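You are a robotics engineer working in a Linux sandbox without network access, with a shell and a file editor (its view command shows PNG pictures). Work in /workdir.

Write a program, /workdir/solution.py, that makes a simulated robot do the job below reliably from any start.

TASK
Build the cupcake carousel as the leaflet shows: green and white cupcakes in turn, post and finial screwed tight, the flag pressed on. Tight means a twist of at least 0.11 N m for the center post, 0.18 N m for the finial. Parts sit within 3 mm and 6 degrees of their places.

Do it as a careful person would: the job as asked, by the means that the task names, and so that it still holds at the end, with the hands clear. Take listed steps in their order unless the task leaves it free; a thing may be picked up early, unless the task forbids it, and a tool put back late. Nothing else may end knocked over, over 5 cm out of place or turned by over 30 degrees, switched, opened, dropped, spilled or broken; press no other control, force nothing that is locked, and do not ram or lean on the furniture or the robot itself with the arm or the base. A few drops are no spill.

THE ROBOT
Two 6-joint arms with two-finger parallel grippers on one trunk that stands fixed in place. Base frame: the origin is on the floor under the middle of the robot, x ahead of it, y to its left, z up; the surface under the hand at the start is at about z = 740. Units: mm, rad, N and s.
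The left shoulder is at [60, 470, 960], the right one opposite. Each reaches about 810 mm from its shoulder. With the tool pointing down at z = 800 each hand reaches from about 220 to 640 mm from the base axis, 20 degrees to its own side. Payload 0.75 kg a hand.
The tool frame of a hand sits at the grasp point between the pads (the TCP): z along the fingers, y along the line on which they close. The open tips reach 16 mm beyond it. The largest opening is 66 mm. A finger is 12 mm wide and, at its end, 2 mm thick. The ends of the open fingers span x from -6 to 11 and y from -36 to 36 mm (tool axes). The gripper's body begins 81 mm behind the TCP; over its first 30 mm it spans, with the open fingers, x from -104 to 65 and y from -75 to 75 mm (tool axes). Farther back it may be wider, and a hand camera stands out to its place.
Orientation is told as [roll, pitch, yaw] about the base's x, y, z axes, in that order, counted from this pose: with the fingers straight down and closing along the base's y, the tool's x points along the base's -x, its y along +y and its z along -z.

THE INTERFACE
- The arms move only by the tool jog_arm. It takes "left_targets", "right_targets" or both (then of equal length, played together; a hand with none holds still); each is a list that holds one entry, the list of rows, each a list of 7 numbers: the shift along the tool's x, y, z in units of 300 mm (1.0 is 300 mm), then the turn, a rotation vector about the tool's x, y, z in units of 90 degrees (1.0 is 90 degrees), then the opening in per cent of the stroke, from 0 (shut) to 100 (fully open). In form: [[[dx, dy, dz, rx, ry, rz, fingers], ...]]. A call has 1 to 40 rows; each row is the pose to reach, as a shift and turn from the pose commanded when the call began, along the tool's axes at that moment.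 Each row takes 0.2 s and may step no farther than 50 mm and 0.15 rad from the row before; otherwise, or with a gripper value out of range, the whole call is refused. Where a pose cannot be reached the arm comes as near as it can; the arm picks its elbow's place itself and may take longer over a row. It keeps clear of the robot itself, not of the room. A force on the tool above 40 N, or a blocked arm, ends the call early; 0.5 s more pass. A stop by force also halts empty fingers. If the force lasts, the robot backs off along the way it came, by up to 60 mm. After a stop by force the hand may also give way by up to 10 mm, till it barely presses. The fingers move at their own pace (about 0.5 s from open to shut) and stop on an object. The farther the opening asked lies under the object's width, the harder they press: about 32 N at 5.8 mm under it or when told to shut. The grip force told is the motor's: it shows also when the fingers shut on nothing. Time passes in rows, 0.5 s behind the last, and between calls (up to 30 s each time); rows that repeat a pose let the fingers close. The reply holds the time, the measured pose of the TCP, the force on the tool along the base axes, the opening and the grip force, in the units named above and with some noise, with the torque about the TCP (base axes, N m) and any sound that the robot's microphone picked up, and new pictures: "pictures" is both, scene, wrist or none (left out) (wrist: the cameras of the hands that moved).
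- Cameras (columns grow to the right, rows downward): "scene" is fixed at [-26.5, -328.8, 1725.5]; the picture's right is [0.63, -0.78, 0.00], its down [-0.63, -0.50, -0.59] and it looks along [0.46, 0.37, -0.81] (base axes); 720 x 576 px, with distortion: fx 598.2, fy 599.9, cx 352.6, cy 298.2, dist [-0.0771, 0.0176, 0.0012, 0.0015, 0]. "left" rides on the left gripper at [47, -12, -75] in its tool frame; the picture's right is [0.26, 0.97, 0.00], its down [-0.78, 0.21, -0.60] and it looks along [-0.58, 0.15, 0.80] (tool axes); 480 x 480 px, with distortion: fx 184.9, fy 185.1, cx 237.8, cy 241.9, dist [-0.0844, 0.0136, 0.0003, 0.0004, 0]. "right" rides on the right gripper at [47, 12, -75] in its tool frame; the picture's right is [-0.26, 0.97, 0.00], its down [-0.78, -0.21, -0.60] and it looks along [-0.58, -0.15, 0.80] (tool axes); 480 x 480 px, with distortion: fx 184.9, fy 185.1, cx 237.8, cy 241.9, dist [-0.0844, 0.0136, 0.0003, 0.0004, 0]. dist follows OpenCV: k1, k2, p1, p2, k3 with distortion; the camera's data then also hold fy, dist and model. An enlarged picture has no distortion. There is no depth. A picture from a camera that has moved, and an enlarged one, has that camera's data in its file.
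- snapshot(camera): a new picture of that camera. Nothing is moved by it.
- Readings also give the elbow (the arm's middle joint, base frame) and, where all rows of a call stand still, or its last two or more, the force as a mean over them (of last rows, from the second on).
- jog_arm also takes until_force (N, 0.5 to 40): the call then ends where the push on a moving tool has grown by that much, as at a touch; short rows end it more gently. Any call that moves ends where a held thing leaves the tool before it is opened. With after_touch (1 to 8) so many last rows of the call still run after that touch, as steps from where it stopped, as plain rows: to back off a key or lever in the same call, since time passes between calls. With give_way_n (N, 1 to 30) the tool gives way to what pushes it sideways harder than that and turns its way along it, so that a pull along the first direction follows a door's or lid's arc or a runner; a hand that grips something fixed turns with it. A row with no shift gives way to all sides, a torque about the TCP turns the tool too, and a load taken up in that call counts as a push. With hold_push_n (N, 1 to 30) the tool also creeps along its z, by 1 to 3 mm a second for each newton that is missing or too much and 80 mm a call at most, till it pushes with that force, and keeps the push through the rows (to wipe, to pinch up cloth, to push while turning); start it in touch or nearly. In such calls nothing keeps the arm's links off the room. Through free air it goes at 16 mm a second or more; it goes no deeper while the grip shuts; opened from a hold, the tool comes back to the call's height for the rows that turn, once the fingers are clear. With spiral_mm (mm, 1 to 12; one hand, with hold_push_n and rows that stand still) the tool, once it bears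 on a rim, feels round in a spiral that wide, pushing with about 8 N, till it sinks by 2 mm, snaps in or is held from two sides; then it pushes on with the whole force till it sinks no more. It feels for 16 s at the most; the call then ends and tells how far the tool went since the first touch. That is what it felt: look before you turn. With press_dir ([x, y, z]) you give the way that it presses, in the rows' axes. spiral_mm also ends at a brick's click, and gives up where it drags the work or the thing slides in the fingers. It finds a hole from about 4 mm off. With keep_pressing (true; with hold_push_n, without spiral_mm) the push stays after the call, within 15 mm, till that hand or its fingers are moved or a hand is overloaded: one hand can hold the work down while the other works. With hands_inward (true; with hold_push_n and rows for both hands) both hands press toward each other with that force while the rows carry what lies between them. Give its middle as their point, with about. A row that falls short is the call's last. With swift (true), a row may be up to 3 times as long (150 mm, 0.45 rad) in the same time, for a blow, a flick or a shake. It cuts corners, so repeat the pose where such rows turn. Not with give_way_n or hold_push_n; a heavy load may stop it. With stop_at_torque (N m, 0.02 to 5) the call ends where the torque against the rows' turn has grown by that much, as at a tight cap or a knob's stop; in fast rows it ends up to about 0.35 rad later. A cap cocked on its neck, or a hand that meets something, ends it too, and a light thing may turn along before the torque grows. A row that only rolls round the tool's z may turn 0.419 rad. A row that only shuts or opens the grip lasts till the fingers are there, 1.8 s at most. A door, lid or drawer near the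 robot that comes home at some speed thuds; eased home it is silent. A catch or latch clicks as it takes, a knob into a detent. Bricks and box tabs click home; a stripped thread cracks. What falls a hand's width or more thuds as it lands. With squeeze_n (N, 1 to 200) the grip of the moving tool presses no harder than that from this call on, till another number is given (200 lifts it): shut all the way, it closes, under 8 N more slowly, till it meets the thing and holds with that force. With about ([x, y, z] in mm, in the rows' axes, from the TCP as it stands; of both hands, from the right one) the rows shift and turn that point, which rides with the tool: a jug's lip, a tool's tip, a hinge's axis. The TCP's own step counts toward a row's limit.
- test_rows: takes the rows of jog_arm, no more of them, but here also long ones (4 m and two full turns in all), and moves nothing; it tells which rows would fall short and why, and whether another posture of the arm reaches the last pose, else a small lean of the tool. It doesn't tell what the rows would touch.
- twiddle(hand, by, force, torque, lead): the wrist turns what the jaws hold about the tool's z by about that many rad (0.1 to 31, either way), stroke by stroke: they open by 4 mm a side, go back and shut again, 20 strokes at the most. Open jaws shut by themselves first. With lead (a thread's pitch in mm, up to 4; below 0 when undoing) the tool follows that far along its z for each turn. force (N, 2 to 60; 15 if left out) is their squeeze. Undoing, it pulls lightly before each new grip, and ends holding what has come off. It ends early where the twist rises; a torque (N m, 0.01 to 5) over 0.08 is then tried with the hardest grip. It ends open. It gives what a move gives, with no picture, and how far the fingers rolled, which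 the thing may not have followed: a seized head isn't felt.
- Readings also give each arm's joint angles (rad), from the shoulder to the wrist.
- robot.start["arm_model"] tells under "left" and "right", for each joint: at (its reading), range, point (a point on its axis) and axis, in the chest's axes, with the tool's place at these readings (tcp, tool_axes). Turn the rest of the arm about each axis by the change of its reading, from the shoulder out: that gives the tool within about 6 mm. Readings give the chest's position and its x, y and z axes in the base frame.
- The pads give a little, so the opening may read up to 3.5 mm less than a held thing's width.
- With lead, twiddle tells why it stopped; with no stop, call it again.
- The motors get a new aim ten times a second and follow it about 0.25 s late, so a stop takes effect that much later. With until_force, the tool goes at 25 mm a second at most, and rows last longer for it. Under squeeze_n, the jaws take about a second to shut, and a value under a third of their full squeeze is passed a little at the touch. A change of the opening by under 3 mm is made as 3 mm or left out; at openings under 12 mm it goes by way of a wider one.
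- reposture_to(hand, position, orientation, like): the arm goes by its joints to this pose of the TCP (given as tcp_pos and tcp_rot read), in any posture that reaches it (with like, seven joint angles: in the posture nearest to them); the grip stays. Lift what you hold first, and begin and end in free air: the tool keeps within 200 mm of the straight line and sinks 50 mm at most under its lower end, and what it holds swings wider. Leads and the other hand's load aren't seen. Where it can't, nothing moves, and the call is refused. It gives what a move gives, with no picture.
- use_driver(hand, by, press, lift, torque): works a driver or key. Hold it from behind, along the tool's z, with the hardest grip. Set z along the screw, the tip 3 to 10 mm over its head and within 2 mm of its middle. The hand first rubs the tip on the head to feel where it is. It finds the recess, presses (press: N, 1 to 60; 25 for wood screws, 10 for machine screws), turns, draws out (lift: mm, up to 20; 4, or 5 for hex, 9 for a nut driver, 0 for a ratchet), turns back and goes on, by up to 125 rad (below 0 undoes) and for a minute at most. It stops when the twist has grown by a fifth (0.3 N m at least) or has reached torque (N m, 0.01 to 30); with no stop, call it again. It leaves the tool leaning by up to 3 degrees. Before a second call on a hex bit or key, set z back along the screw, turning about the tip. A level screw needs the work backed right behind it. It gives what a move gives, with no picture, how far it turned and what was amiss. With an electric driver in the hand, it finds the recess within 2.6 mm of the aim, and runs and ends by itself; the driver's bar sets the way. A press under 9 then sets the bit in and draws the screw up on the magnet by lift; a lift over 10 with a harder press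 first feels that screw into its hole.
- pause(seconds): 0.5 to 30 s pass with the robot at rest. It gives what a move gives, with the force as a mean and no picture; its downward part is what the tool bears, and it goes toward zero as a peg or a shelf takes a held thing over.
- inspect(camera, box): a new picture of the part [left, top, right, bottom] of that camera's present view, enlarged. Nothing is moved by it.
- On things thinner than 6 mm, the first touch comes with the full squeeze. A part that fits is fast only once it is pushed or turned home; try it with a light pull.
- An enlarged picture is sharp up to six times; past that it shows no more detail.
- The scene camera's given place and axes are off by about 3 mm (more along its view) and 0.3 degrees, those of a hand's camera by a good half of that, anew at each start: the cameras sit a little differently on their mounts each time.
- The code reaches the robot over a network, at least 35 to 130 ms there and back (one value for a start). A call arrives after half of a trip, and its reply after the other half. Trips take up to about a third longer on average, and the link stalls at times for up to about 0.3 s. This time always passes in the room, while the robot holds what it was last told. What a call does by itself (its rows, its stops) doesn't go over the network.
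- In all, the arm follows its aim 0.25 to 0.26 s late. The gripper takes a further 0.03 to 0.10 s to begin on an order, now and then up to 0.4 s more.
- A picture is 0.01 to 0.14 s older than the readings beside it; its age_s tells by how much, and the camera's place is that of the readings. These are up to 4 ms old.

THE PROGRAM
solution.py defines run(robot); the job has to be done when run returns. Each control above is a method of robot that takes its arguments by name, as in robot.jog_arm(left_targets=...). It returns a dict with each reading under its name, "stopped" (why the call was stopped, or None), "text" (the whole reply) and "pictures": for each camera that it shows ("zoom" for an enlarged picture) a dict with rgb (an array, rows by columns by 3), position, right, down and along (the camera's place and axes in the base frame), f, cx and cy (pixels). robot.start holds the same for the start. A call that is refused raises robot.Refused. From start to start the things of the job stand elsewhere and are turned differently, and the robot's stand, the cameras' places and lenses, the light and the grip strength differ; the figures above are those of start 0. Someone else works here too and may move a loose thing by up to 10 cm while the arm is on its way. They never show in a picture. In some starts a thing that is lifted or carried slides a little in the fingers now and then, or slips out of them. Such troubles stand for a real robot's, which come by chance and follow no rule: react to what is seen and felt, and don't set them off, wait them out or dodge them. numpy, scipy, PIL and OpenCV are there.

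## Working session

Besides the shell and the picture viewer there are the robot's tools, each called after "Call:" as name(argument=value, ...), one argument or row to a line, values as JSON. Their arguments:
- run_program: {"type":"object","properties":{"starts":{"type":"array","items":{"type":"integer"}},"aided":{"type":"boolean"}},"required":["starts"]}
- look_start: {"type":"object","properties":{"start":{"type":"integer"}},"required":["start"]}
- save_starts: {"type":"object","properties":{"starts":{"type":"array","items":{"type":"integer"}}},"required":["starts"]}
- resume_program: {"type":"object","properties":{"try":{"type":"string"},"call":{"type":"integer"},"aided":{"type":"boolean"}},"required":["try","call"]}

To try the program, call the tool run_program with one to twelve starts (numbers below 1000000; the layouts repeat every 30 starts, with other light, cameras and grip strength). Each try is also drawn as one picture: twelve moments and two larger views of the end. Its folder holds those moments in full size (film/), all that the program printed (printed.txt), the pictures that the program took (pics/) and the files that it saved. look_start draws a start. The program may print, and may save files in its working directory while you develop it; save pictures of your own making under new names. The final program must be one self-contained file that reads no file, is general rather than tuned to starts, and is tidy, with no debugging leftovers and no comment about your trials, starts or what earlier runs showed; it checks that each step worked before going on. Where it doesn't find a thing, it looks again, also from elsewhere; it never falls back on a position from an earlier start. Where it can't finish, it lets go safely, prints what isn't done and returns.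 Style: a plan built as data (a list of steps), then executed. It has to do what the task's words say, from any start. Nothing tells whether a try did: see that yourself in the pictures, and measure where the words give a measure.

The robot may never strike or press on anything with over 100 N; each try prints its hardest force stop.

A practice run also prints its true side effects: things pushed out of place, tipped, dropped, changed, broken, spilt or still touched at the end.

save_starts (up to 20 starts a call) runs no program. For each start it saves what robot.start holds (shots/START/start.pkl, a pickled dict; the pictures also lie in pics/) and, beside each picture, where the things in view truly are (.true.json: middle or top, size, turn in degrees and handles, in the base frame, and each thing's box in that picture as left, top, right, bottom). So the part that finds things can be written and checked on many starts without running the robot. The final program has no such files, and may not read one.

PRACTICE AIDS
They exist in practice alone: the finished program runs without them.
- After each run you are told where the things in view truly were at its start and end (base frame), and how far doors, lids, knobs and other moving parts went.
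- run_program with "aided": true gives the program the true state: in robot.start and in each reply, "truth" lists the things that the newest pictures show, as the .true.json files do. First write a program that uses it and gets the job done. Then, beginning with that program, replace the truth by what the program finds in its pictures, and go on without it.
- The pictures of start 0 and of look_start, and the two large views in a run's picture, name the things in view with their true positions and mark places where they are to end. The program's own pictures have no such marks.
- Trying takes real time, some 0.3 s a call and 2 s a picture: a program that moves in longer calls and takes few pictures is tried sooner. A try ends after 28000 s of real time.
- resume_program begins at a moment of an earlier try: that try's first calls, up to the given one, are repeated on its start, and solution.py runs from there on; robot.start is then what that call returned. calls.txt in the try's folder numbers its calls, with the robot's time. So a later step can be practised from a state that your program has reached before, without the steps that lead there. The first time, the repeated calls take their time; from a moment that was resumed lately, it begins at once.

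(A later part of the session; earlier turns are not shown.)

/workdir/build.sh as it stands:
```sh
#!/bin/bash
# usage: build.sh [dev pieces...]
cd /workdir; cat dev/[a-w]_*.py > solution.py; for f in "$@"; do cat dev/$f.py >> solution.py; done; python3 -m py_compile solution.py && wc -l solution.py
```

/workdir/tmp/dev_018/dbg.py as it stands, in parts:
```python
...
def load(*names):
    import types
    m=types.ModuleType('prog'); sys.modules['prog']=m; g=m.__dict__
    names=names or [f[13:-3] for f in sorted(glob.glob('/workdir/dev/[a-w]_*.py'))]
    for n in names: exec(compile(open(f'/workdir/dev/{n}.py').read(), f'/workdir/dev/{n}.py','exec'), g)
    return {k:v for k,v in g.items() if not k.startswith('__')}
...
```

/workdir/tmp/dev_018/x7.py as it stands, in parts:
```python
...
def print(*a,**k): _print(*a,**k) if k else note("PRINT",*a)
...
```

```bash
cd /workdir; for d in runs/019_*; do echo "== $d"; grep -E "PRINT|draw_clear|LAY|TEXT|Traceback|Error|Interrupt" $d/note.txt | cut -c1-200; done
```

```text
== runs/019_start150
[69 127s r227 c33] LAY finial left [286.56  76.77 751.91]
[85 156s r257 c34] >> draw_clear finial
[98 182s r284 c35] draw_clear finial -> None gap 0.2 mid[324.2  87.9 751.6] true finial[4. 0. 2.]
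[98 182s r284 c35] PRINT LAID finial gap 0.2 mid[324.2  87.9 751.6] true finial[4. 0. 2.]
[103 194s r296 c35] >> draw_clear finial
[103 194s r296 c35] draw_clear finial -> None gap -0.6 mid[324.5  88.6 751.2] true finial[ 3. -1.  3.]
[103 194s r298 c37] PRINT RIM TROUBLE no hand can bring a finial to its place
[127 264s r398 c64] >> draw_clear finial
[127 264s r398 c64] draw_clear finial -> None gap -1.3 mid[324.7  88.7 751.3] true finial[ 3. -1.  3.]
[139 291s r426 c67] PRINT RIM OK finial 1
[149 318s r463 c72] LAY green cupcake left [287.11  30.68 765.02]
[160 354s r506 c73] TEXT stopped in row 15 (left hand): the force on the tool passed its limit at 48 N (the readings are from after the stop); the commanded pose is now the measured one ['stopped in r
[161 355s r507 c73] PRINT TEST FAILED Lost('the left arm was stopped: stopped in row 15 (left hand): the force on the tool passed its limit at 48 N (the readings are from after the stop); the commande
[209 478s r723 c104] PRINT POST DROPPED [{'name': 'center post', 'centre': [426.0, 240.0, 772.0], 'size': [20.0, 20.0, 183.0], 'yaw': 33.0, 'tilt': 96, 'foot_top_z': [751.0, 794.0]}]
[233 554s r876 c156] >> draw_clear center post
[233 554s r876 c156] draw_clear center post -> None gap -3.6 mid[434.2 233.7 770.8] true r post[-8.  6.  1.]
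[293 616s r978 c163] PRINT POST OK mid[445.7 151.6 846.2] true r post[-1. -2. 11.]
== runs/019_start152
[66 120s r205 c33] LAY finial left [349.25 196.5  751.91]
[82 148s r235 c33] >> draw_clear finial
[95 169s r258 c34] draw_clear finial -> None gap 7.0 mid[352.9 155.5 752. ] true finial[-1. -6.  2.]
[95 169s r258 c34] PRINT LAID finial gap 7.0 mid[352.9 155.5 752. ] true finial[-1. -6.  2.]
[100 182s r272 c35] >> draw_clear finial
[113 207s r300 c35] draw_clear finial -> None gap 44.3 mid[315.4 167.6 752.9] true finial[-0. -7.  1.]
[121 219s r319 c38] PRINT RIM OK finial 0
[131 237s r343 c40] LAY green cupcake left [335.58 178.6  765.02]
[141 259s r366 c40] PRINT TEST FAILED Trouble('a pose is too far') ms[-1:] * rest, **options)
[186 367s r506 c56] PRINT POST DROPPED [{'name': 'center post', 'centre': [381.0, 45.0, 778.0], 'size': [20.0, 20.0, 183.0], 'yaw': -73.0, 'tilt': 90, 'foot_top_z': [766.0, 790.0]}]
[210 446s r668 c88] >> draw_clear center post
[210 446s r668 c88] draw_clear center post -> None gap -2.3 mid[391.5  47.6 775.8] true r post[-10.  -3.   2.]
[245 490s r741 c95] PRINT POST OK mid[445.8  51.  846.4] true r post[-1.  0. 11.]
== runs/019_start155
[64 100s r171 c22] LAY finial left [424.78 229.01 751.91]
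[80 127s r202 c23] >> draw_clear finial
[93 149s r225 c24] draw_clear finial -> None gap 0.3 mid[437.4 216.1 751.3] true finial[-5.  4.  3.]
[93 149s r225 c24] PRINT LAID finial gap 0.3 mid[437.4 216.1 751.3] true finial[-5.  4.  3.]
[98 164s r238 c24] >> draw_clear finial
[111 189s r264 c25] draw_clear finial -> None gap 38.3 mid[417.3 248.5 752. ] true finial[-6.  3.  2.]
[119 203s r280 c26] PRINT RIM OK finial 0
[132 228s r310 c30] LAY flag right [463.62 -37.17 747.26]
[145 268s r354 c31] TEXT stopped in row 13 (right hand): the force on the tool passed its limit at 44 N (the readings are from after the stop); the commanded pose is now the measured one ['stopped in 
[146 269s r356 c31] PRINT TEST FAILED Lost('the right arm was stopped: stopped in row 13 (right hand): the force on the tool passed its limit at 44 N (the readings are from after the stop); the comman
[194 394s r532 c66] PRINT POST DROPPED [{'name': 'center post', 'centre': [427.0, 99.0, 779.0], 'size': [20.0, 20.0, 183.0], 'yaw': -89.0, 'tilt': 92, 'foot_top_z': [764.0, 793.0]}]
[218 465s r792 c133] >> draw_clear center post
[218 465s r792 c133] draw_clear center post -> None gap -3.5 mid[441.6 101.  775.5] true r post[-15.  -2.   3.]
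[249 507s r841 c138] PRINT POST OK mid[498.5 103.1 846.9] true r post[-3. -3. 10.]
== runs/019_start158
[64 104s r185 c24] LAY finial right [389.9  -55.79 751.91]
[80 131s r215 c25] >> draw_clear finial
[93 152s r238 c26] draw_clear finial -> None gap 2.0 mid[398.3 -31.  751.5] true finial[-9.  1.  2.]
[93 152s r238 c26] PRINT LAID finial gap 2.0 mid[398.3 -31.  751.5] true finial[-9.  1.  2.]
[98 164s r250 c27] >> draw_clear finial
[114 191s r278 c27] draw_clear finial -> None gap 35.8 mid[366.2 -44.7 752.1] true finial[-10.   3.   2.]
[124 216s r304 c29] PRINT RIM OK finial 0
[137 239s r330 c30] LAY flag right [438.45 -81.44 747.26]
[148 263s r355 c31] PRINT TEST FAILED Trouble('a pose is too far') ms[-1:] * rest, **options)
[196 396s r613 c104] PRINT POST DROPPED [{'name': 'center post', 'centre': [395.0, 26.0, 771.0], 'size': [20.0, 20.0, 183.0], 'yaw': -105.0, 'tilt': 96, 'foot_top_z': [748.0, 795.0]}]
[220 472s r782 c137] >> draw_clear center post
[220 472s r782 c137] draw_clear center post -> None gap -2.3 mid[410.9  24.1 769.9] true r post[-16.   2.   1.]
[265 528s r856 c142] PRINT POST OK mid[499.9  50.4 846.8] true r post[-5. -0. 10.]
== runs/019_start161
[64 103s r148 c23] LAY finial right [327.74 -16.32 751.91]
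[81 129s r189 c26] >> draw_clear finial
[96 165s r225 c27] draw_clear finial -> None gap 1.7 mid[346.7   7.  752.1] true finial[4. 5. 2.]
[96 165s r225 c27] PRINT LAID finial gap 1.7 mid[346.7   7.  752.1] true finial[4. 5. 2.]
[101 176s r235 c28] >> draw_clear finial
[101 176s r235 c28] draw_clear finial -> None gap 1.1 mid[347.6   7.  750.5] true finial[3. 5. 4.]
[101 176s r239 c30] PRINT RIM TROUBLE no hand can bring a finial to its place
[150 332s r521 c126] >> draw_clear finial
[163 356s r548 c127] draw_clear finial -> None gap 38.2 mid[313. -11. 751.] true finial[6. 2. 3.]
[163 356s r552 c129] PRINT RIM TROUBLE no hand can bring a finial to its place
[213 517s r1018 c289] >> draw_clear finial
[226 551s r1046 c290] draw_clear finial -> None gap 73.0 mid[283.8 -30.3 752.4] true finial[4. 2. 2.]
[235 569s r1061 c291] PRINT RIM OK finial 2
[248 591s r1081 c293] LAY green cupcake left [371.41 252.92 765.02]
[259 624s r1108 c294] TEXT stopped in row 8 (left hand): the force on the tool passed its limit at 41 N (the readings are from after the stop); the commanded pose is now the measured one ['stopped in 
[260 624s r1109 c294] PRINT TEST FAILED Lost('the left arm was stopped: stopped in row 8 (left hand): the force on the tool passed its limit at 41 N (the readings are from after the stop); the command
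[318 772s r1380 c421] Traceback (most recent call last):
Traceback (most recent call last):
KeyboardInterrupt: watchdog
== runs/019_start166
[66 116s r236 c58] LAY finial left [290.05  25.5  751.91]
[84 150s r270 c59] >> draw_clear finial
[100 180s r297 c60] draw_clear finial -> None gap 1.6 mid[324.8  35.5 753.1] true finial[1. 1. 1.]
[100 180s r297 c60] PRINT LAID finial gap 1.6 mid[324.8  35.5 753.1] true finial[1. 1. 1.]
[105 193s r308 c61] >> draw_clear finial
[105 193s r309 c61] draw_clear finial -> None gap 0.9 mid[324.9  36.3 752. ] true finial[ 1. -0.  2.]
[105 193s r313 c63] PRINT RIM TROUBLE no hand can bring a finial to its place
[130 257s r386 c75] >> draw_clear finial
[144 280s r407 c76] draw_clear finial -> None gap 39.3 mid[289.6  19.3 752.6] true finial[1. 1. 1.]
[152 298s r431 c79] PRINT RIM OK finial 1
[163 310s r455 c83] LAY flag right [258.59 170.82 747.26]
[167 324s r467 c83] PRINT TEST FAILED Lost('the flag is not where it was') hands.lift(a)
[207 436s r648 c107] PRINT POST DROPPED [{'name': 'center post', 'centre': [496.0, 112.0, 778.0], 'size': [20.0, 20.0, 183.0], 'yaw': 114.0, 'tilt': 88, 'foot_top_z': [761.0, 795.0]}]
[231 518s r807 c145] >> draw_clear center post
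[231 518s r807 c145] draw_clear center post -> None gap -3.3 mid[492.5 110.  774.3] true r post[4. 2. 4.]
[275 575s r880 c153] PRINT POST OK mid[448.8 101.4 846.6] true r post[-4. -1. 10.]
== runs/019_start172
[86 171s r317 c86] LAY finial right [ 454.31 -197.81  751.91]
[102 200s r348 c87] >> draw_clear finial
[118 224s r374 c88] draw_clear finial -> None gap 2.0 mid[ 436.7 -167.3  751.5] true finial[-3. -3.  3.]
[118 224s r374 c88] PRINT LAID finial gap 2.0 mid[ 436.7 -167.3  751.5] true finial[-3. -3.  3.]
[123 238s r387 c88] >> draw_clear finial
[123 238s r387 c89] draw_clear finial -> None gap 2.2 mid[ 436.5 -167.5  751.6] true finial[-3. -2.  2.]
[123 238s r390 c91] PRINT RIM TROUBLE no hand can bring a finial to its place
[147 302s r486 c113] >> draw_clear finial
[147 302s r486 c113] draw_clear finial -> None gap 2.4 mid[ 436.3 -167.4  752. ] true finial[-2. -3.  2.]
[147 302s r489 c115] PRINT RIM TROUBLE no hand can bring a finial to its place
[196 445s r873 c209] >> draw_clear finial
[209 469s r899 c210] draw_clear finial -> None gap 36.6 mid[ 439.7 -205.3  752.5] true finial[-3. -3.  1.]
[221 498s r934 c218] PRINT RIM OK finial 2
[231 527s r977 c227] LAY flag right [ 428.78 -178.53  747.26]
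[233 536s r983 c227] PRINT TEST FAILED Trouble('the flag needs another grip') ,r); keep=room.fixtures
[295 706s r1196 c303] PRINT POST DROPPED [{'name': 'center post', 'centre': [517.0, -5.0, 778.0], 'size': [20.0, 20.0, 183.0], 'yaw': -49.0, 'tilt': 85, 'foot_top_z': [756.0, 801.0]}]
[341 819s r1380 c378] Traceback (most recent call last):
    B.stale=True; B.mend(step,[Lost('x')]); B.carry_out(step); note('PRINT POST OK',_truth(B.built[step]))
    def ring(*_): raise KeyboardInterrupt('watchdog')
KeyboardInterrupt: watchdog
== runs/019_start176
[65 120s r213 c33] LAY finial right [345.23   8.72 751.91]
[81 157s r254 c35] >> draw_clear finial
[96 189s r285 c36] draw_clear finial -> None gap 1.3 mid[370.5   6.5 752.7] true finial[ 2. -4.  1.]
[96 189s r285 c36] PRINT LAID finial gap 1.3 mid[370.5   6.5 752.7] true finial[ 2. -4.  1.]
[101 200s r295 c36] >> draw_clear finial
[117 231s r332 c39] draw_clear finial -> None gap 39.2 mid[333.6  -2.7 752.8] true finial[ 1. -6.  1.]
[129 252s r358 c42] PRINT RIM OK finial 0
[139 271s r380 c45] PRINT TEST FAILED ValueError('max() iterable argument is empty')                                  ~~~~~~~~^^^^^^^^^^^^^^^^^^^^^^^^^^^^^^^^^^^^^^^^^^^^
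    w,a,g,pose=max(plans,key=lambda p:p[0]); note('LAY',kind.name,a.side,pose[:3,3])
ValueError: max() iterable argument is empty
[177 380s r501 c59] PRINT POST DROPPED [{'name': 'center post', 'centre': [487.0, 94.0, 774.0], 'size': [20.0, 20.0, 183.0], 'yaw': -34.0, 'tilt': 92, 'foot_top_z': [758.0, 790.0]}]
[201 457s r635 c88] >> draw_clear center post
[201 457s r635 c88] draw_clear center post -> None gap -2.0 mid[482.6  85.1 772.2] true r post[4. 9. 2.]
[201 457s r650 c92] PRINT Trying again: no hand can bring a center post to its place.
[225 539s r819 c122] >> draw_clear center post
[225 539s r819 c122] draw_clear center post -> None gap -3.0 mid[482.3  83.2 772.5] true r post[ 5. 11.  2.]
[225 539s r827 c125] PRINT Trying again: no hand can bring a center post to its place.
[249 618s r938 c153] >> draw_clear center post
[249 618s r938 c153] draw_clear center post -> None gap -2.2 mid[482.4  84.5 772.8] true r post[ 5. 10.  1.]
[259 635s r960 c157] PRINT Trying again: the hand does not get to the center post.
[284 709s r1055 c183] >> draw_clear center post
[284 709s r1055 c183] draw_clear center post -> None gap -2.2 mid[482.5  84.4 772.5] true r post[ 6. 10.  1.]
[294 726s r1072 c187] PRINT Trying again: the hand does not get to the center post.
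[319 802s r1155 c214] >> draw_clear center post
[319 802s r1155 c214] draw_clear center post -> None gap -2.0 mid[482.6  85.2 772. ] true r post[5. 9. 2.]
[329 820s r1172 c218] PRINT Trying again: the hand does not get to the center post.
[354 897s r1272 c243] >> draw_clear center post
[354 897s r1272 c243] draw_clear center post -> None gap -2.6 mid[482.8  84.  772.7] true r post[ 5. 10.  1.]
[394 952s r1357 c249] PRINT POST OK mid[493.9  49.4 846.4] true r post[ 1.  1. 11.]
```

```bash
cd /workdir; for s in 150 155 161; do echo "== $s"; grep -B9 -A8 "passed its limit" runs/019_start$s/note.txt | head -32 | cut -c1-210; done; for s in 152 158; do echo "== $s"; grep -B5 -A8 "TEST FAILED" runs/019_start$s/note.txt | cut -c1-200; done; cat runs/018_start22/printed.txt
```

```text
== 150
[144 311s r451 c69]   line err [2.5 1.6 2.9] off[2.5 1.7 2.8] tilt[28.6 49.1] F [-0.2, 0.1, 1.6]
[149 318s r458 c69] check_part left green cupcake True -> 0.95 mid[474.8 416.4 764.5] true upcake[-2. -1.  1.] slant0
[149 318s r458 c69] look_closely green cupcake -> None 
[149 318s r463 c72] LAY green cupcake left [287.11  30.68 765.02]
[151 326s r470 c72] check_part left green cupcake -> 0.66 mid[474.2 417.  762.9] true upcake[-1. -2.  3.] slant0
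[153 328s r473 c72] check_part left green cupcake -> 0.54 mid[474.4 413.8 762.6] true upcake[-1.  1.  3.] slant0
[154 330s r475 c72] home_in T[474.5 422.9 770.5] lean65 -> 1.52 
[155 334s r479 c72] shut_on left green cupcake -> None gap 35.0 force 3.4
[157 336s r483 c72] check_grip left -> 0.55 grip[ 0.1  1.  -1.5][-0.1  1.7 -0.1] gap35.0
[160 354s r506 c73] TEXT stopped in row 15 (left hand): the force on the tool passed its limit at 48 N (the readings are from after the stop); the commanded pose is now the measured one ['stopped in row 15 (lef
[161 355s r507 c73] send [39] RAISES the left arm was stopped: stopped in row 15 (left hand): the force on the tool passed its limit at 48 N (the readings are from after the stop); the commanded pose is now the
[161 355s r507 c73] go left [ 1.15  1.02  2.14 -2.94  1.69 -1.37] RAISES the left arm was stopped: stopped in row 15 (left hand): the force on the tool passed its limit at 48 N (the readings are from after the 
[161 355s r507 c73] PRINT TEST FAILED Lost('the left arm was stopped: stopped in row 15 (left hand): the force on the tool passed its limit at 48 N (the readings are from after the stop); the commanded pose is 
  File "solution.py", line 996, in send
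    raise Lost(f"the {self.side} arm was stopped: {reason}") if reason else Trouble("a pose is too far")
<run_path>.Lost: the left arm was stopped: stopped in row 15 (left hand): the force on the tool passed its limit at 48 N (the readings are from after the stop); the commanded pose is now the measured one

[161 355s r507 c73] placing left seat[300.  40. 740.] -> (-0.06 T[300.7  45.8 769.1] lean67) 
[161 355s r507 c73] placing left seat[480. -20. 740.] -> (-0.01 T[477.7 -14.6 769.1] lean67) 
[161 355s r507 c73] placing left seat[580.  20. 740.] -> (-0.01 T[574.1  20.  769.1] lean67) 
[161 355s r507 c73] placing left seat[278.  40. 765.] -> (0.70 T[307.9  39.4 764.2] lean-36) 
[161 355s r507 c73] placing left seat[289.  21. 765.] -> (0.69 T[304.3  46.7 764.2] lean-37) 
[161 355s r507 c73] placing left seat[311.  21. 765.] -> (0.43 T[298.7  48.2 763.4] lean-41) 
[161 355s r507 c73] placing left seat[322.  40. 765.] -> (-0.27 T[292.2  37.  763.4] lean-54) 
== 155
[127 222s r302 c28]   line err [ 0.  -0.4  1.2] off[ 0.  -0.3  1.2] tilt[-56.9  -0.1] F [0.7, 1.2, 4.3]
[132 228s r308 c29] check_part right flag True -> 0.94 mid[ 368.4 -238.7  765. ] true r drum[  19. -102.   35.] slant0
[132 228s r308 c29] look_closely flag -> None 
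[132 228s r310 c30] LAY flag right [463.62 -37.17 747.26]
[134 238s r317 c30] check_part right flag -> 0.69 mid[ 368.3 -238.4  766.2] true r drum[  19. -103.   34.] slant0
[136 241s r321 c30] check_part right flag -> 0.63 mid[ 365.9 -238.6  765.1] true r drum[  21. -102.   35.] slant0
[138 244s r324 c30] home_in T[ 375.2 -239.1  766.4] lean51 -> 1.36 
[139 246s r327 c30] shut_on right flag -> None gap 11.4 force 30.7
[141 248s r331 c30] check_grip right -> 0.65 grip[ 0.6 -0.6 -1.9][ 0.1  0.9 -0.2] gap11.4
[145 268s r354 c31] TEXT stopped in row 13 (right hand): the force on the tool passed its limit at 44 N (the readings are from after the stop); the commanded pose is now the measured one ['stopped in row 13 (ri
[146 269s r356 c31] send [20] RAISES the right arm was stopped: stopped in row 13 (right hand): the force on the tool passed its limit at 44 N (the readings are from after the stop); the commanded pose is now t
[146 269s r356 c31] PRINT TEST FAILED Lost('the right arm was stopped: stopped in row 13 (right hand): the force on the tool passed its limit at 44 N (the readings are from after the stop); the commanded pose i
  File "solution.py", line 996, in send
    raise Lost(f"the {self.side} arm was stopped: {reason}") if reason else Trouble("a pose is too far")
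<run_path>.Lost: the right arm was stopped: stopped in row 13 (right hand): the force on the tool passed its limit at 44 N (the readings are from after the stop); the commanded pose is now the measured one

[146 269s r356 c31] placing right seat[320.  80. 740.] -> (0.36 T[319.2  72.4 757.1] lean52) 
[146 269s r356 c31] placing right seat[300. -60. 740.] -> (-0.13 T[295.2 -54.1 757.1] lean52) 
[146 269s r356 c31] placing right seat[ 480. -100.  740.] -> (0.54 T[ 478.2 -107.4  757.1] lean52) 
[146 269s r356 c31] placing right seat[305.  80. 747.] -> (-0.57 T[322.2  74.1 750.9] lean-66) 
[146 269s r356 c31] placing right seat[328.  67. 747.] -> (-0.71 T[325.5  85.2 744.2] lean107) 
[146 269s r356 c31] placing right seat[328.  93. 747.] -> (0.20 T[318.4  78.1 753.7] lean-43) 
[146 269s r356 c31] placing right seat[305.  80. 747.] -> (-0.57 T[322.2  74.1 750.9] lean-66) 
== 161
[242 582s r1074 c292]   line err [0.5 0.7 1.2] off[0.5 0.8 1.2] tilt[-0.  -0.3] F [-4.4, -2.5, 3.6]
[248 591s r1081 c292] check_part left green cupcake True -> 0.95 mid[613.3  75.8 762.6] true upcake[ 7. -3.  3.] slant0
[248 591s r1081 c292] look_closely green cupcake -> None 
[248 591s r1081 c293] LAY green cupcake left [371.41 252.92 765.02]
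[250 598s r1086 c293] check_part left green cupcake -> 0.95 mid[612.2  75.8 763.5] true upcake[ 8. -3.  3.] slant1
[252 600s r1088 c293] check_part left green cupcake -> 0.96 mid[612.1  75.7 763.7] true upcake[ 8. -3.  2.] slant1
[253 602s r1089 c293] home_in T[608.1  82.8 773.2] lean-55 -> 1.55 
[254 606s r1092 c293] shut_on left green cupcake -> None gap 36.7 force 2.7
[256 608s r1094 c293] check_grip left -> 0.61 grip[0.9 0.1 0.8][-0.1 -1.5 -0.1] gap36.7
[259 624s r1108 c294] TEXT stopped in row 8 (left hand): the force on the tool passed its limit at 41 N (the readings are from after the stop); the commanded pose is now the measured one ['stopped in row 8 (lef
[260 624s r1109 c294] send [11] RAISES the left arm was stopped: stopped in row 8 (left hand): the force on the tool passed its limit at 41 N (the readings are from after the stop); the commanded pose is now th
[260 624s r1109 c294] PRINT TEST FAILED Lost('the left arm was stopped: stopped in row 8 (left hand): the force on the tool passed its limit at 41 N (the readings are from after the stop); the commanded pose is
                                    ~^^^^^^^^^^^^^
  File "solution.py", line 996, in send
    raise Lost(f"the {self.side} arm was stopped: {reason}") if reason else Trouble("a pose is too far")
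<run_path>.Lost: the left arm was stopped: stopped in row 8 (left hand): the force on the tool passed its limit at 41 N (the readings are from after the stop); the commanded pose is now the measured one

[260 624s r1109 c294] placing left seat[300.   0. 740.] -> (-0.07 T[300.7   8.5 771.8] lean-56) 
[260 624s r1109 c294] placing left seat[280. 220. 740.] -> (0.49 T[287.2 224.7 771.8] lean-56) 
[260 624s r1109 c294] placing left seat[600.  20. 740.] -> (-0.10 T[598.5  28.4 771.8] lean-56) 
[260 624s r1110 c294] placing left seat[278.   0. 765.] -> (-0.10 T[309.4   8.5 758.7] lean92) 
[260 624s r1110 c294] placing left seat[289. -19. 765.] -> (0.38 T[306.8   9.  766.1] lean48) 
[260 624s r1110 c294] placing left seat[311. -19. 765.] -> (-0.01 T[291.3   7.7 765.4] lean52) 
[260 624s r1110 c294] placing left seat[322.  -0. 765.] -> (-0.09 T[289.1   4.5 765. ] lean56) 
--
           ~~~~~~~~~~~^^^^^^^^^^^^^^^^^^^^^^^^^^^^^^^^^^^^^^^^^^^^^^^^^^^^^^^^^^^^^^^^
  File "solution.py", line 1006, in follow
    self.send(aims + aims[-1:] * rest, **options)
    ~~~~~~~~~^^^^^^^^^^^^^^^^^^^^^^^^^^^^^^^^^^^^
  File "solution.py", line 2217, in g
    try: r=f(*a,**k) if static else f(self,*a,**k)
                                    ~^^^^^^^^^^^^^
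== 152
[136 249s r353 c40] home_in T[435.4 308.  767. ] lean58 -> 1.49 
[137 252s r357 c40] shut_on left green cupcake -> None gap 34.0 force 2.0
[139 254s r359 c40] check_grip left -> 0.55 grip[ 1.7  0.2 -2.2][-0.2  1.9  0.4] gap34.0
[141 259s r366 c40] send [13] RAISES a pose is too far
[141 259s r366 c40] go left [ 1.35  0.89  2.06 -1.64  1.44  1.11] RAISES a pose is too far
[141 259s r366 c40] PRINT TEST FAILED Trouble('a pose is too far') ms[-1:] * rest, **options)
    ~~~~~~~~~^^^^^^^^^^^^^^^^^^^^^^^^^^^^^^^^^^^^
  File "solution.py", line 2217, in g
    try: r=f(*a,**k) if static else f(self,*a,**k)
                                    ~^^^^^^^^^^^^^
  File "solution.py", line 996, in send
    raise Lost(f"the {self.side} arm was stopped: {reason}") if reason else Trouble("a pose is too far")
<run_path>.Trouble: a pose is too far

== 158
[142 251s r339 c31] home_in T[ 419.1 -324.5  766. ] lean51 -> 1.51 
[143 252s r341 c31] shut_on right flag -> None gap 11.7 force 32.7
[145 254s r345 c31] check_grip right -> 0.49 grip[0.1 0.6 0.1][-0.1 -1.1 -0.1] gap11.7
[148 263s r355 c31] send [18] RAISES a pose is too far
[148 263s r355 c31] go right [ 0.52  1.95  0.2   2.41  2.15 -2.25] RAISES a pose is too far
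[148 263s r355 c31] PRINT TEST FAILED Trouble('a pose is too far') ms[-1:] * rest, **options)
    ~~~~~~~~~^^^^^^^^^^^^^^^^^^^^^^^^^^^^^^^^^^^^
  File "solution.py", line 2217, in g
    try: r=f(*a,**k) if static else f(self,*a,**k)
                                    ~^^^^^^^^^^^^^
  File "solution.py", line 996, in send
    raise Lost(f"the {self.side} arm was stopped: {reason}") if reason else Trouble("a pose is too far")
<run_path>.Trouble: a pose is too far

Trying again: the canopy does not go into its place.
Trying again: the right arm was stopped: stopped in row 7 (right hand): the held thing left the tool; the commanded pose is now the measured one.
Trying again: the finial slipped out of the fingers.
Trying again: no hand can bring a finial to its place.
Trying again: no hand can bring a finial to its place.
Trying again: the hand does not get to the finial.
Trying again: the right arm was stopped: stopped in row 1 (right hand): the force on the tool passed its limit at 40 N (the readings are from after the stop); the commanded pose is now the measured one.
Trying again: the right arm was stopped: stopped in row 1 (right hand): the force on the tool passed its limit at 40 N (the readings are from after the stop); the commanded pose is now the measured one.
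Trying again: the right arm was stopped: stopped in row 1 (right hand): the force on the tool passed its limit at 40 N (the readings are from after the stop); the commanded pose is now the measured one.
Trying again: the right arm was stopped: stopped in row 1 (right hand): the force on the tool passed its limit at 40 N (the readings are from after the stop); the commanded pose is now the measured one.
Trying again: no hand can bring a finial to its place.
Giving up: no hand can bring a finial to its place.
Not done: finial, flag.
```

```bash
cd /workdir; cat dev/c_kin.py; cat > tmp/stops.py <<'EOF'
import pickle,sys,numpy as np
np.set_printoptions(precision=2,suppress=True,linewidth=200)
for s,n in ((150,160),(155,145),(161,259),(152,140),(158,147)):
    f=open(f'/workdir/runs/019_start{s}/log.pkl','rb'); L=[]
    while True:
        try: L.append(pickle.load(f))
        except EOFError: break
    print('==',s)
    for e in L:
        if n-2<=e['n']<=n+1 and e['name'] in('jog_arm','reposture_to'):
            r=e['rep']; side='left' if 'left_targets' in e['kw'] or e['kw'].get('hand')=='left' else 'right'
            print(e['n'],e['name'],len(e['kw'].get(side+'_targets',[[]])[0]),r.get(side+'_tcp_pos'),r.get(side+'_joint angles'),'aim',e['aims'][side=='right'][0],r.get(side+'_wrist_force'),r['text'][:230].replace('\n',' | ') if r.get('stopped') or 'reach' in r['text'] else '')
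EOF
python3 tmp/stops.py
```

```text
# ---------------------------------------------------------------- an arm's chain and bulk

UPPER_ARM, FOREARM, HAND_LENGTH = np.array([59.55, 0, 300.0]), 300.0, 199.75
FLANGE_TO_TOOL = np.array([[0, 0, 1.0], [0, 1, 0], [-1, 0, 0]])
JOINTS = [0, 1, 3, 4, 5, 6]
FULL_GAP = 66.0
EYE, GAZE = np.array([47.0, 0, -75]), np.array([-0.59, 0, 0.81])  # a hand's camera, roughly, in the tool's axes


def box_edges(middle, sizes, rotation=np.eye(3)):
    """Small balls (x, y, z, radius) along the edges of a box."""
    ticks = [np.linspace(3 - size / 2, size / 2 - 3, int(size / 16) + 2) for size in sizes]
    points = np.array(list(itertools.product(*ticks)))
    points = points[np.isclose(np.abs(points), np.array(sizes) / 2 - 3).sum(1) > 1]
    return np.c_[points @ rotation.T + middle, np.full(len(points), 4.0)]


# Balls (x, y, z, radius) in the tool's axes. A finger's y counts from its pad; the hand is the left one.
FINGER = np.array([(side * (half - size) + 2, y, z, size) for z, half, thick, size in (
    (14.5, 6, 3, 1.5), (6, 8.5, 5, 2.5), (-6, 12.5, 10, 3), (-19, 17, 14.5, 3), (-33, 22, 19, 3), (-48, 28, 22, 4))
    for side in (-1, 1) for y in {size, thick - size}], float)
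HAND = [np.vstack([box_edges((0, 0, -79.5), (40, 150, 27)), [(0, y, -80, 17) for y in (-56, -28, 0, 28, 56)]]),
        np.vstack([box_edges((-85, 0, -119), (42, 43, 26), about(1, 25 * DEG)),
                   [(-40, 0, -118, 15), (-56, 0, -122, 16), (-85, 0, -119, 17)]]),
        np.array([(0, 0, z, 36) for z in (-118, -145, -172, -200)]),
        np.vstack([box_edges((53, -14, -83), (21, 21, 20), swing(Z, unit(np.array([-0.58, 0.15, 0.8])))),
                   [(32, -8, -87, 9)]])]
STAR = unit(np.array([way for way in itertools.product((-1.0, 0, 1), repeat=3) if any(way)]))


class Kinematics:
    """One arm's chain. Angles are waist, shoulder, elbow, forearm roll, wrist and hand roll."""

    def __init__(self, start, side):
        model = start["arm_model"][side]
        self.shoulder = np.array(model["point"][1]) + np.round(start["chest position"])
        mirror = np.sign(model["axis"][0][2])
        self.signs = np.array([mirror, 1, 1, mirror, 1, mirror])
        self.low, self.high = np.array(model["range"])[JOINTS].T

    def chain(self, angles):
        """The tool's pose, with a point on each joint's axis and that axis."""
        links = [0 * X, UPPER_ARM, 0 * X, FOREARM * X, 0 * X, HAND_LENGTH * X]
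        angles = angles * self.signs - np.array([0, 0, np.pi / 2, 0, 0, 0])
        position, rotation, points, axes = self.shoulder + 0 * angles[..., :3], np.eye(3), [], []
        for joint, axis in enumerate((2, 1, 1, 0, 1, 0)):
            rotation = rotation @ about(axis, angles[..., joint])
            points.append(position)
            axes.append(rotation[..., axis] * self.signs[joint])
            position = position + rotation @ links[joint]
        return frame(position, rotation @ FLANGE_TO_TOOL), np.stack(points, -2), np.stack(axes, -2)

    def pose(self, angles):
        return self.chain(angles)[0]

    def jacobian(self, angles):
        pose, points, axes = self.chain(angles)
        return np.c_[np.cross(axes, pose[:3, 3] - points), axes].T

    def solve(self, poses):
        """Joint angles for tool poses. Out of reach, the arm is stretched and has no leeway."""
        wrist = poses[..., :3, 3] - HAND_LENGTH * poses[..., :3, 2] - self.shoulder
        upper, span, kink = length(UPPER_ARM), length(wrist), np.arctan2(UPPER_ARM[0], UPPER_ARM[2])
        rise = np.arccos(np.clip((upper ** 2 + span ** 2 - FOREARM ** 2) / (2 * upper * span), -1, 1))
        bend = np.arccos(np.clip((span ** 2 - upper ** 2 - FOREARM ** 2) / (2 * upper * FOREARM), -1, 1))
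        waist, shoulder, elbow = heading(wrist), np.arccos(wrist[..., 2] / span) - rise - kink, bend + kink
        forearm = about(2, waist) @ about(1, shoulder + elbow - np.pi / 2)
        rest = np.swapaxes(forearm, -1, -2) @ poses[..., :3, :3] @ FLANGE_TO_TOOL.T
        roll, spin = np.arctan2(rest[..., 1, 0], -rest[..., 2, 0]), np.arctan2(rest[..., 0, 1], rest[..., 0, 2])
        pitch = np.arccos(np.clip(rest[..., 0, 0], -1, 1))
        return np.stack([waist, shoulder, elbow, roll, pitch, spin], -1) * self.signs

    def leeway(self, angles):
        """How far the joints are from their ends and from a stretched elbow or wrist, in rad."""
        low = np.maximum(self.low, [-2, -1.2, 0.42, -2.0, 0.17, -3])
        high = np.minimum(self.high, [2, 1.2, 2.75, 2.0, 2.2, 3])
        return np.minimum(angles - low, high - angles).min(-1)

    def travel(self, starts, ends):
        """A measure in mm of how far the hand moves between joint angles."""
        return np.maximum(length(self.pose(starts)[..., :3, 3] - self.pose(ends)[..., :3, 3]),
                          200 * length(ends - starts))

    def hand(self, gap):
        """The hand's pieces as balls in the tool's axes; the camera is the last."""
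        finger = FINGER + [0, gap / 2, 0, 0]
        return [piece * [1, np.sign(self.shoulder[1]), 1, 1] for piece in [finger, finger * [1, -1, 1, 1], *HAND]]

    def balls(self, angles, gap, load=np.zeros((0, 4))):
        """Middles and radii of balls that cover the forearm, the hand and what it holds."""
        poses, points, _ = self.chain(angles)
        tool = np.vstack([*self.hand(gap), load])
        shares = np.linspace(0.17, 1, 6)[:, None]
        forearm = points[..., 4:5, :] * (1 - shares) + points[..., 2:3, :] * shares
        return np.concatenate([carry(poses, tool[:, :3]), forearm], -2), np.r_[tool[:, 3], np.full(6, 42)]
== 150
158 jog_arm 23 [250.2, -469.9, 1020.6] [0.002, -0.56, 0.0, 2.217, -0.002, 1.485, 0.003] aim [-0.01 -0.57  2.22 -0.    1.48 -0.01] [3.3, 0.3, 2.0] 
159 jog_arm 40 [424.8, 444.9, 862.9] [0.642, 0.754, 0.0, 2.124, -1.494, 1.667, -1.819] aim [ 0.64  0.74  2.13 -1.5   1.67 -1.82] [1.2, -0.6, 0.7] 
160 jog_arm 21 [454.5, 246.0, 854.7] [0.853, 0.874, 0.0, 2.147, -2.278, 1.724, -1.595] aim [ 1.16  1.01  2.14 -2.94  1.7  -1.36] [0.0, 0.2, 0.0] time_s: 353.9 | left_tcp_pos: [454.5, 246.0, 854.7] | left_tcp_rot: [-1.803, 0.07, 1.583] | left_wrist_force: [0.0, 0.2, 0.0] | left_ft_torque: [-0.01, 0.07, 0.05] | left_finger_gap: 35.0 | left_finger_force: 2.9 | left_joint angles: [0.853, 0.
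161 reposture_to 0 [454.2, 245.9, 855.7] [0.853, 0.874, 0.0, 2.147, -2.278, 1.73, -1.593] aim [ 0.85  0.86  2.14 -2.28  1.73 -1.59] [-0.3, -0.6, -0.3] 
== 155
143 jog_arm 1 [208.8, 587.1, 1018.9] [-0.663, -0.564, 0.0, 2.224, -0.003, 1.48, -0.002] aim [-0.67 -0.57  2.22  0.    1.48  0.01] [2.1, 0.7, 0.8] 
144 jog_arm 36 [491.9, -58.5, 831.2] [0.637, 1.009, 0.0, 1.707, 2.752, 1.351, -1.456] aim [ 0.71  1.05  1.76  2.74  1.31 -1.41] [17.2, 0.8, 27.4] 
145 jog_arm 21 [489.4, -58.5, 832.5] [0.641, 1.012, 0.0, 1.709, 2.756, 1.374, -1.457] aim [ 0.71  1.13  1.7   2.74  1.33 -1.42] [-0.6, 0.1, 0.8] time_s: 268.1 | left_tcp_pos: [207.0, 586.8, 1018.0] | left_tcp_rot: [0.003, 0.0, 0.666] | left_wrist_force: [-0.6, 0.7, 0.9] | left_ft_torque: [0.04, -0.02, -0.03] | left_finger_gap: 37.2 | left_finger_force: 0.0 | left_joint angles: [-0.667, 
146 reposture_to 0 [489.3, -58.6, 833.0] [0.641, 1.012, 0.0, 1.709, 2.756, 1.375, -1.457] aim [ 0.64  0.99  1.7   2.76  1.38 -1.46] [-0.8, -0.3, 0.5] 
== 161
257 jog_arm 34 [109.1, -652.8, 1020.3] [-1.312, -0.564, 0.0, 2.22, 0.003, 1.485, -0.007] aim [-1.31 -0.57  2.22 -0.    1.48  0.01] [0.7, -2.3, 2.1] 
258 jog_arm 27 [369.5, 217.1, 803.1] [1.037, 0.991, 0.0, 1.326, -0.787, 1.815, 1.639] aim [ 1.06  1.02  1.35 -0.76  1.81  1.6 ] [9.7, -4.4, 19.1] 
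259 jog_arm 11 [368.7, 217.5, 804.9] [1.035, 0.997, 0.0, 1.319, -0.787, 1.833, 1.642] aim [ 1.06  1.08  1.3  -0.75  1.79  1.62] [-1.6, 1.9, 2.4] time_s: 623.5 | left_tcp_pos: [368.7, 217.5, 804.9] | left_tcp_rot: [1.161, -0.614, -0.03] | left_wrist_force: [-1.6, 1.9, 2.4] | left_ft_torque: [-0.3, 0.01, -0.08] | left_finger_gap: 36.7 | left_finger_force: 2.0 | left_joint angles: [1.035, 
260 reposture_to 0 [368.7, 217.5, 805.0] [1.035, 0.997, 0.0, 1.319, -0.787, 1.833, 1.641] aim [ 1.04  0.97  1.31 -0.79  1.84  1.64] [0.0, 0.2, -0.7] 
== 152
138 jog_arm 6 [426.9, 320.3, 794.4] [0.75, 0.798, 0.0, 1.602, -0.785, 1.459, 2.564] aim [ 0.75  0.76  1.6  -0.79  1.47  2.56] [2.4, -2.1, -4.1] 
140 jog_arm 24 [385.8, 231.2, 801.9] [1.138, 0.848, 0.0, 1.908, -1.396, 1.459, 1.557] aim [ 1.35  0.88  2.06 -1.65  1.44  1.1 ] [8.3, 0.0, 10.1] time_s: 258.3 | left_tcp_pos: [385.8, 231.2, 801.9] | left_tcp_rot: [1.389, -0.365, -0.953] | left_wrist_force: [8.3, 0.0, 10.1] | left_ft_torque: [-0.51, 0.35, 0.21] | left_finger_gap: 34.0 | left_finger_force: 2.4 | left_joint angles: [1.138,
141 reposture_to 0 [385.7, 231.0, 802.0] [1.138, 0.848, 0.0, 1.909, -1.398, 1.459, 1.555] aim [ 1.14  0.83  1.91 -1.4   1.47  1.56] [-0.3, 0.2, -0.8] 
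== 158
146 jog_arm 23 [250.4, 470.0, 1019.0] [0.003, -0.559, 0.0, 2.22, -0.003, 1.48, -0.002] aim [-0.01 -0.57  2.22  0.    1.48 -0.01] [2.5, -0.9, 1.6] 
147 jog_arm 18 [507.5, -172.1, 833.7] [0.213, 1.201, 0.0, 1.059, 1.513, 1.735, -2.37] aim [ 0.52  1.94  0.18  2.42  2.15 -2.24] [-3.6, -2.7, 16.2] time_s: 262.0 | left_tcp_pos: [249.3, 470.0, 1019.1] | left_tcp_rot: [0.004, 0.001, -0.005] | left_wrist_force: [2.5, -0.8, 1.0] | left_ft_torque: [0.01, -0.07, 0.06] | left_finger_gap: 37.1 | left_finger_force: 0.0 | left_joint angles: [0.003,
148 reposture_to 0 [507.5, -172.2, 834.0] [0.213, 1.203, 0.0, 1.058, 1.515, 1.737, -2.368] aim [ 0.21  1.18  1.05  1.52  1.74 -2.37] [0.4, 0.9, -1.5] 
```

```bash
cd /workdir; ./build.sh; awk 'length>120' solution.py | wc -l; grep -nE "note\(|pickle|open\(|truth|debug|TODO|imwrite" solution.py | head; python3 -m pyflakes solution.py 2>&1 | head; diff tmp/solution_018.py solution.py | grep -c '^[<>]'; sed -n 1,30p solution.py
python3 - <<'EOF'
import json,glob,numpy as np,re
out=[]
for s in range(30):
    fs=glob.glob(f'/workdir/shots/{s}/pics/*scene*.true.json')
    if not fs: continue
    T=json.load(open(fs[0])); T=T if isinstance(T,list) else T.get('things',T)
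    if s==0: print([t['name'] for t in T])
    f=[t for t in T if 'finial' in t['name']]; b=[t for t in T if 'base' in t['name']]
    if f and b: out.append((s,round(np.hypot(*(np.array(f[0]['centre'][:2])-np.array(b[0].get('centre',b[0].get('top'))[:2])))-115-18)))
print(out)
EOF
```

```text
2142 solution.py
0
python3.13: No module named pyflakes
63
"""Builds the cupcake carousel: post, drum, six cupcakes, six poles, canopy, finial and flag, in the leaflet's order.

PLAN, near the end, lists the steps; Builder carries them out. Each part has a model whose outline is fitted to the
pictures. Many views of the base first give the errors of the arms and cameras. A part is then taken with a grip
that suits both its resting place and its seat, measured in the fingers against the carousel, lowered, and looked at
again. The post and the finial are turned till they resist; the flag is pressed till it snaps on. After a step that
fails, the table is searched anew and the step is tried again.
"""
import collections
import contextlib
import functools
import itertools
from dataclasses import dataclass

import cv2
import numpy as np
from scipy.sparse.csgraph import dijkstra
from scipy.spatial import ConvexHull
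from scipy.spatial.transform import Rotation

# ---------------------------------------------------------------- geometry (mm and rad; poses are 4 x 4)

X, Y, Z = np.eye(3)
DEG = np.pi / 180
TOOL_DOWN = np.diag([-1.0, 1.0, -1.0])
inverse = np.linalg.inv


def length(vectors):
    return np.linalg.norm(vectors, axis=-1)
['mirror drum', 'mini cupcake', 'mini cupcake', 'mini cupcake', 'mini cupcake', 'mini cupcake', 'mini cupcake', 'twisted pole', 'twisted pole', 'twisted pole', 'twisted pole', 'twisted pole', 'twisted pole', 'striped canopy', 'center post', 'finial']
[]
```

```bash
cd /workdir; cp solution.py tmp/solution_020.py; md5sum solution.py; rm -rf tmp/dev_020; cp -r dev tmp/dev_020; ls runs | grep -E "start(19[0-9])$"
```

```text
1529d34f6d0edf765281d5d7f84bc7d4  solution.py
```

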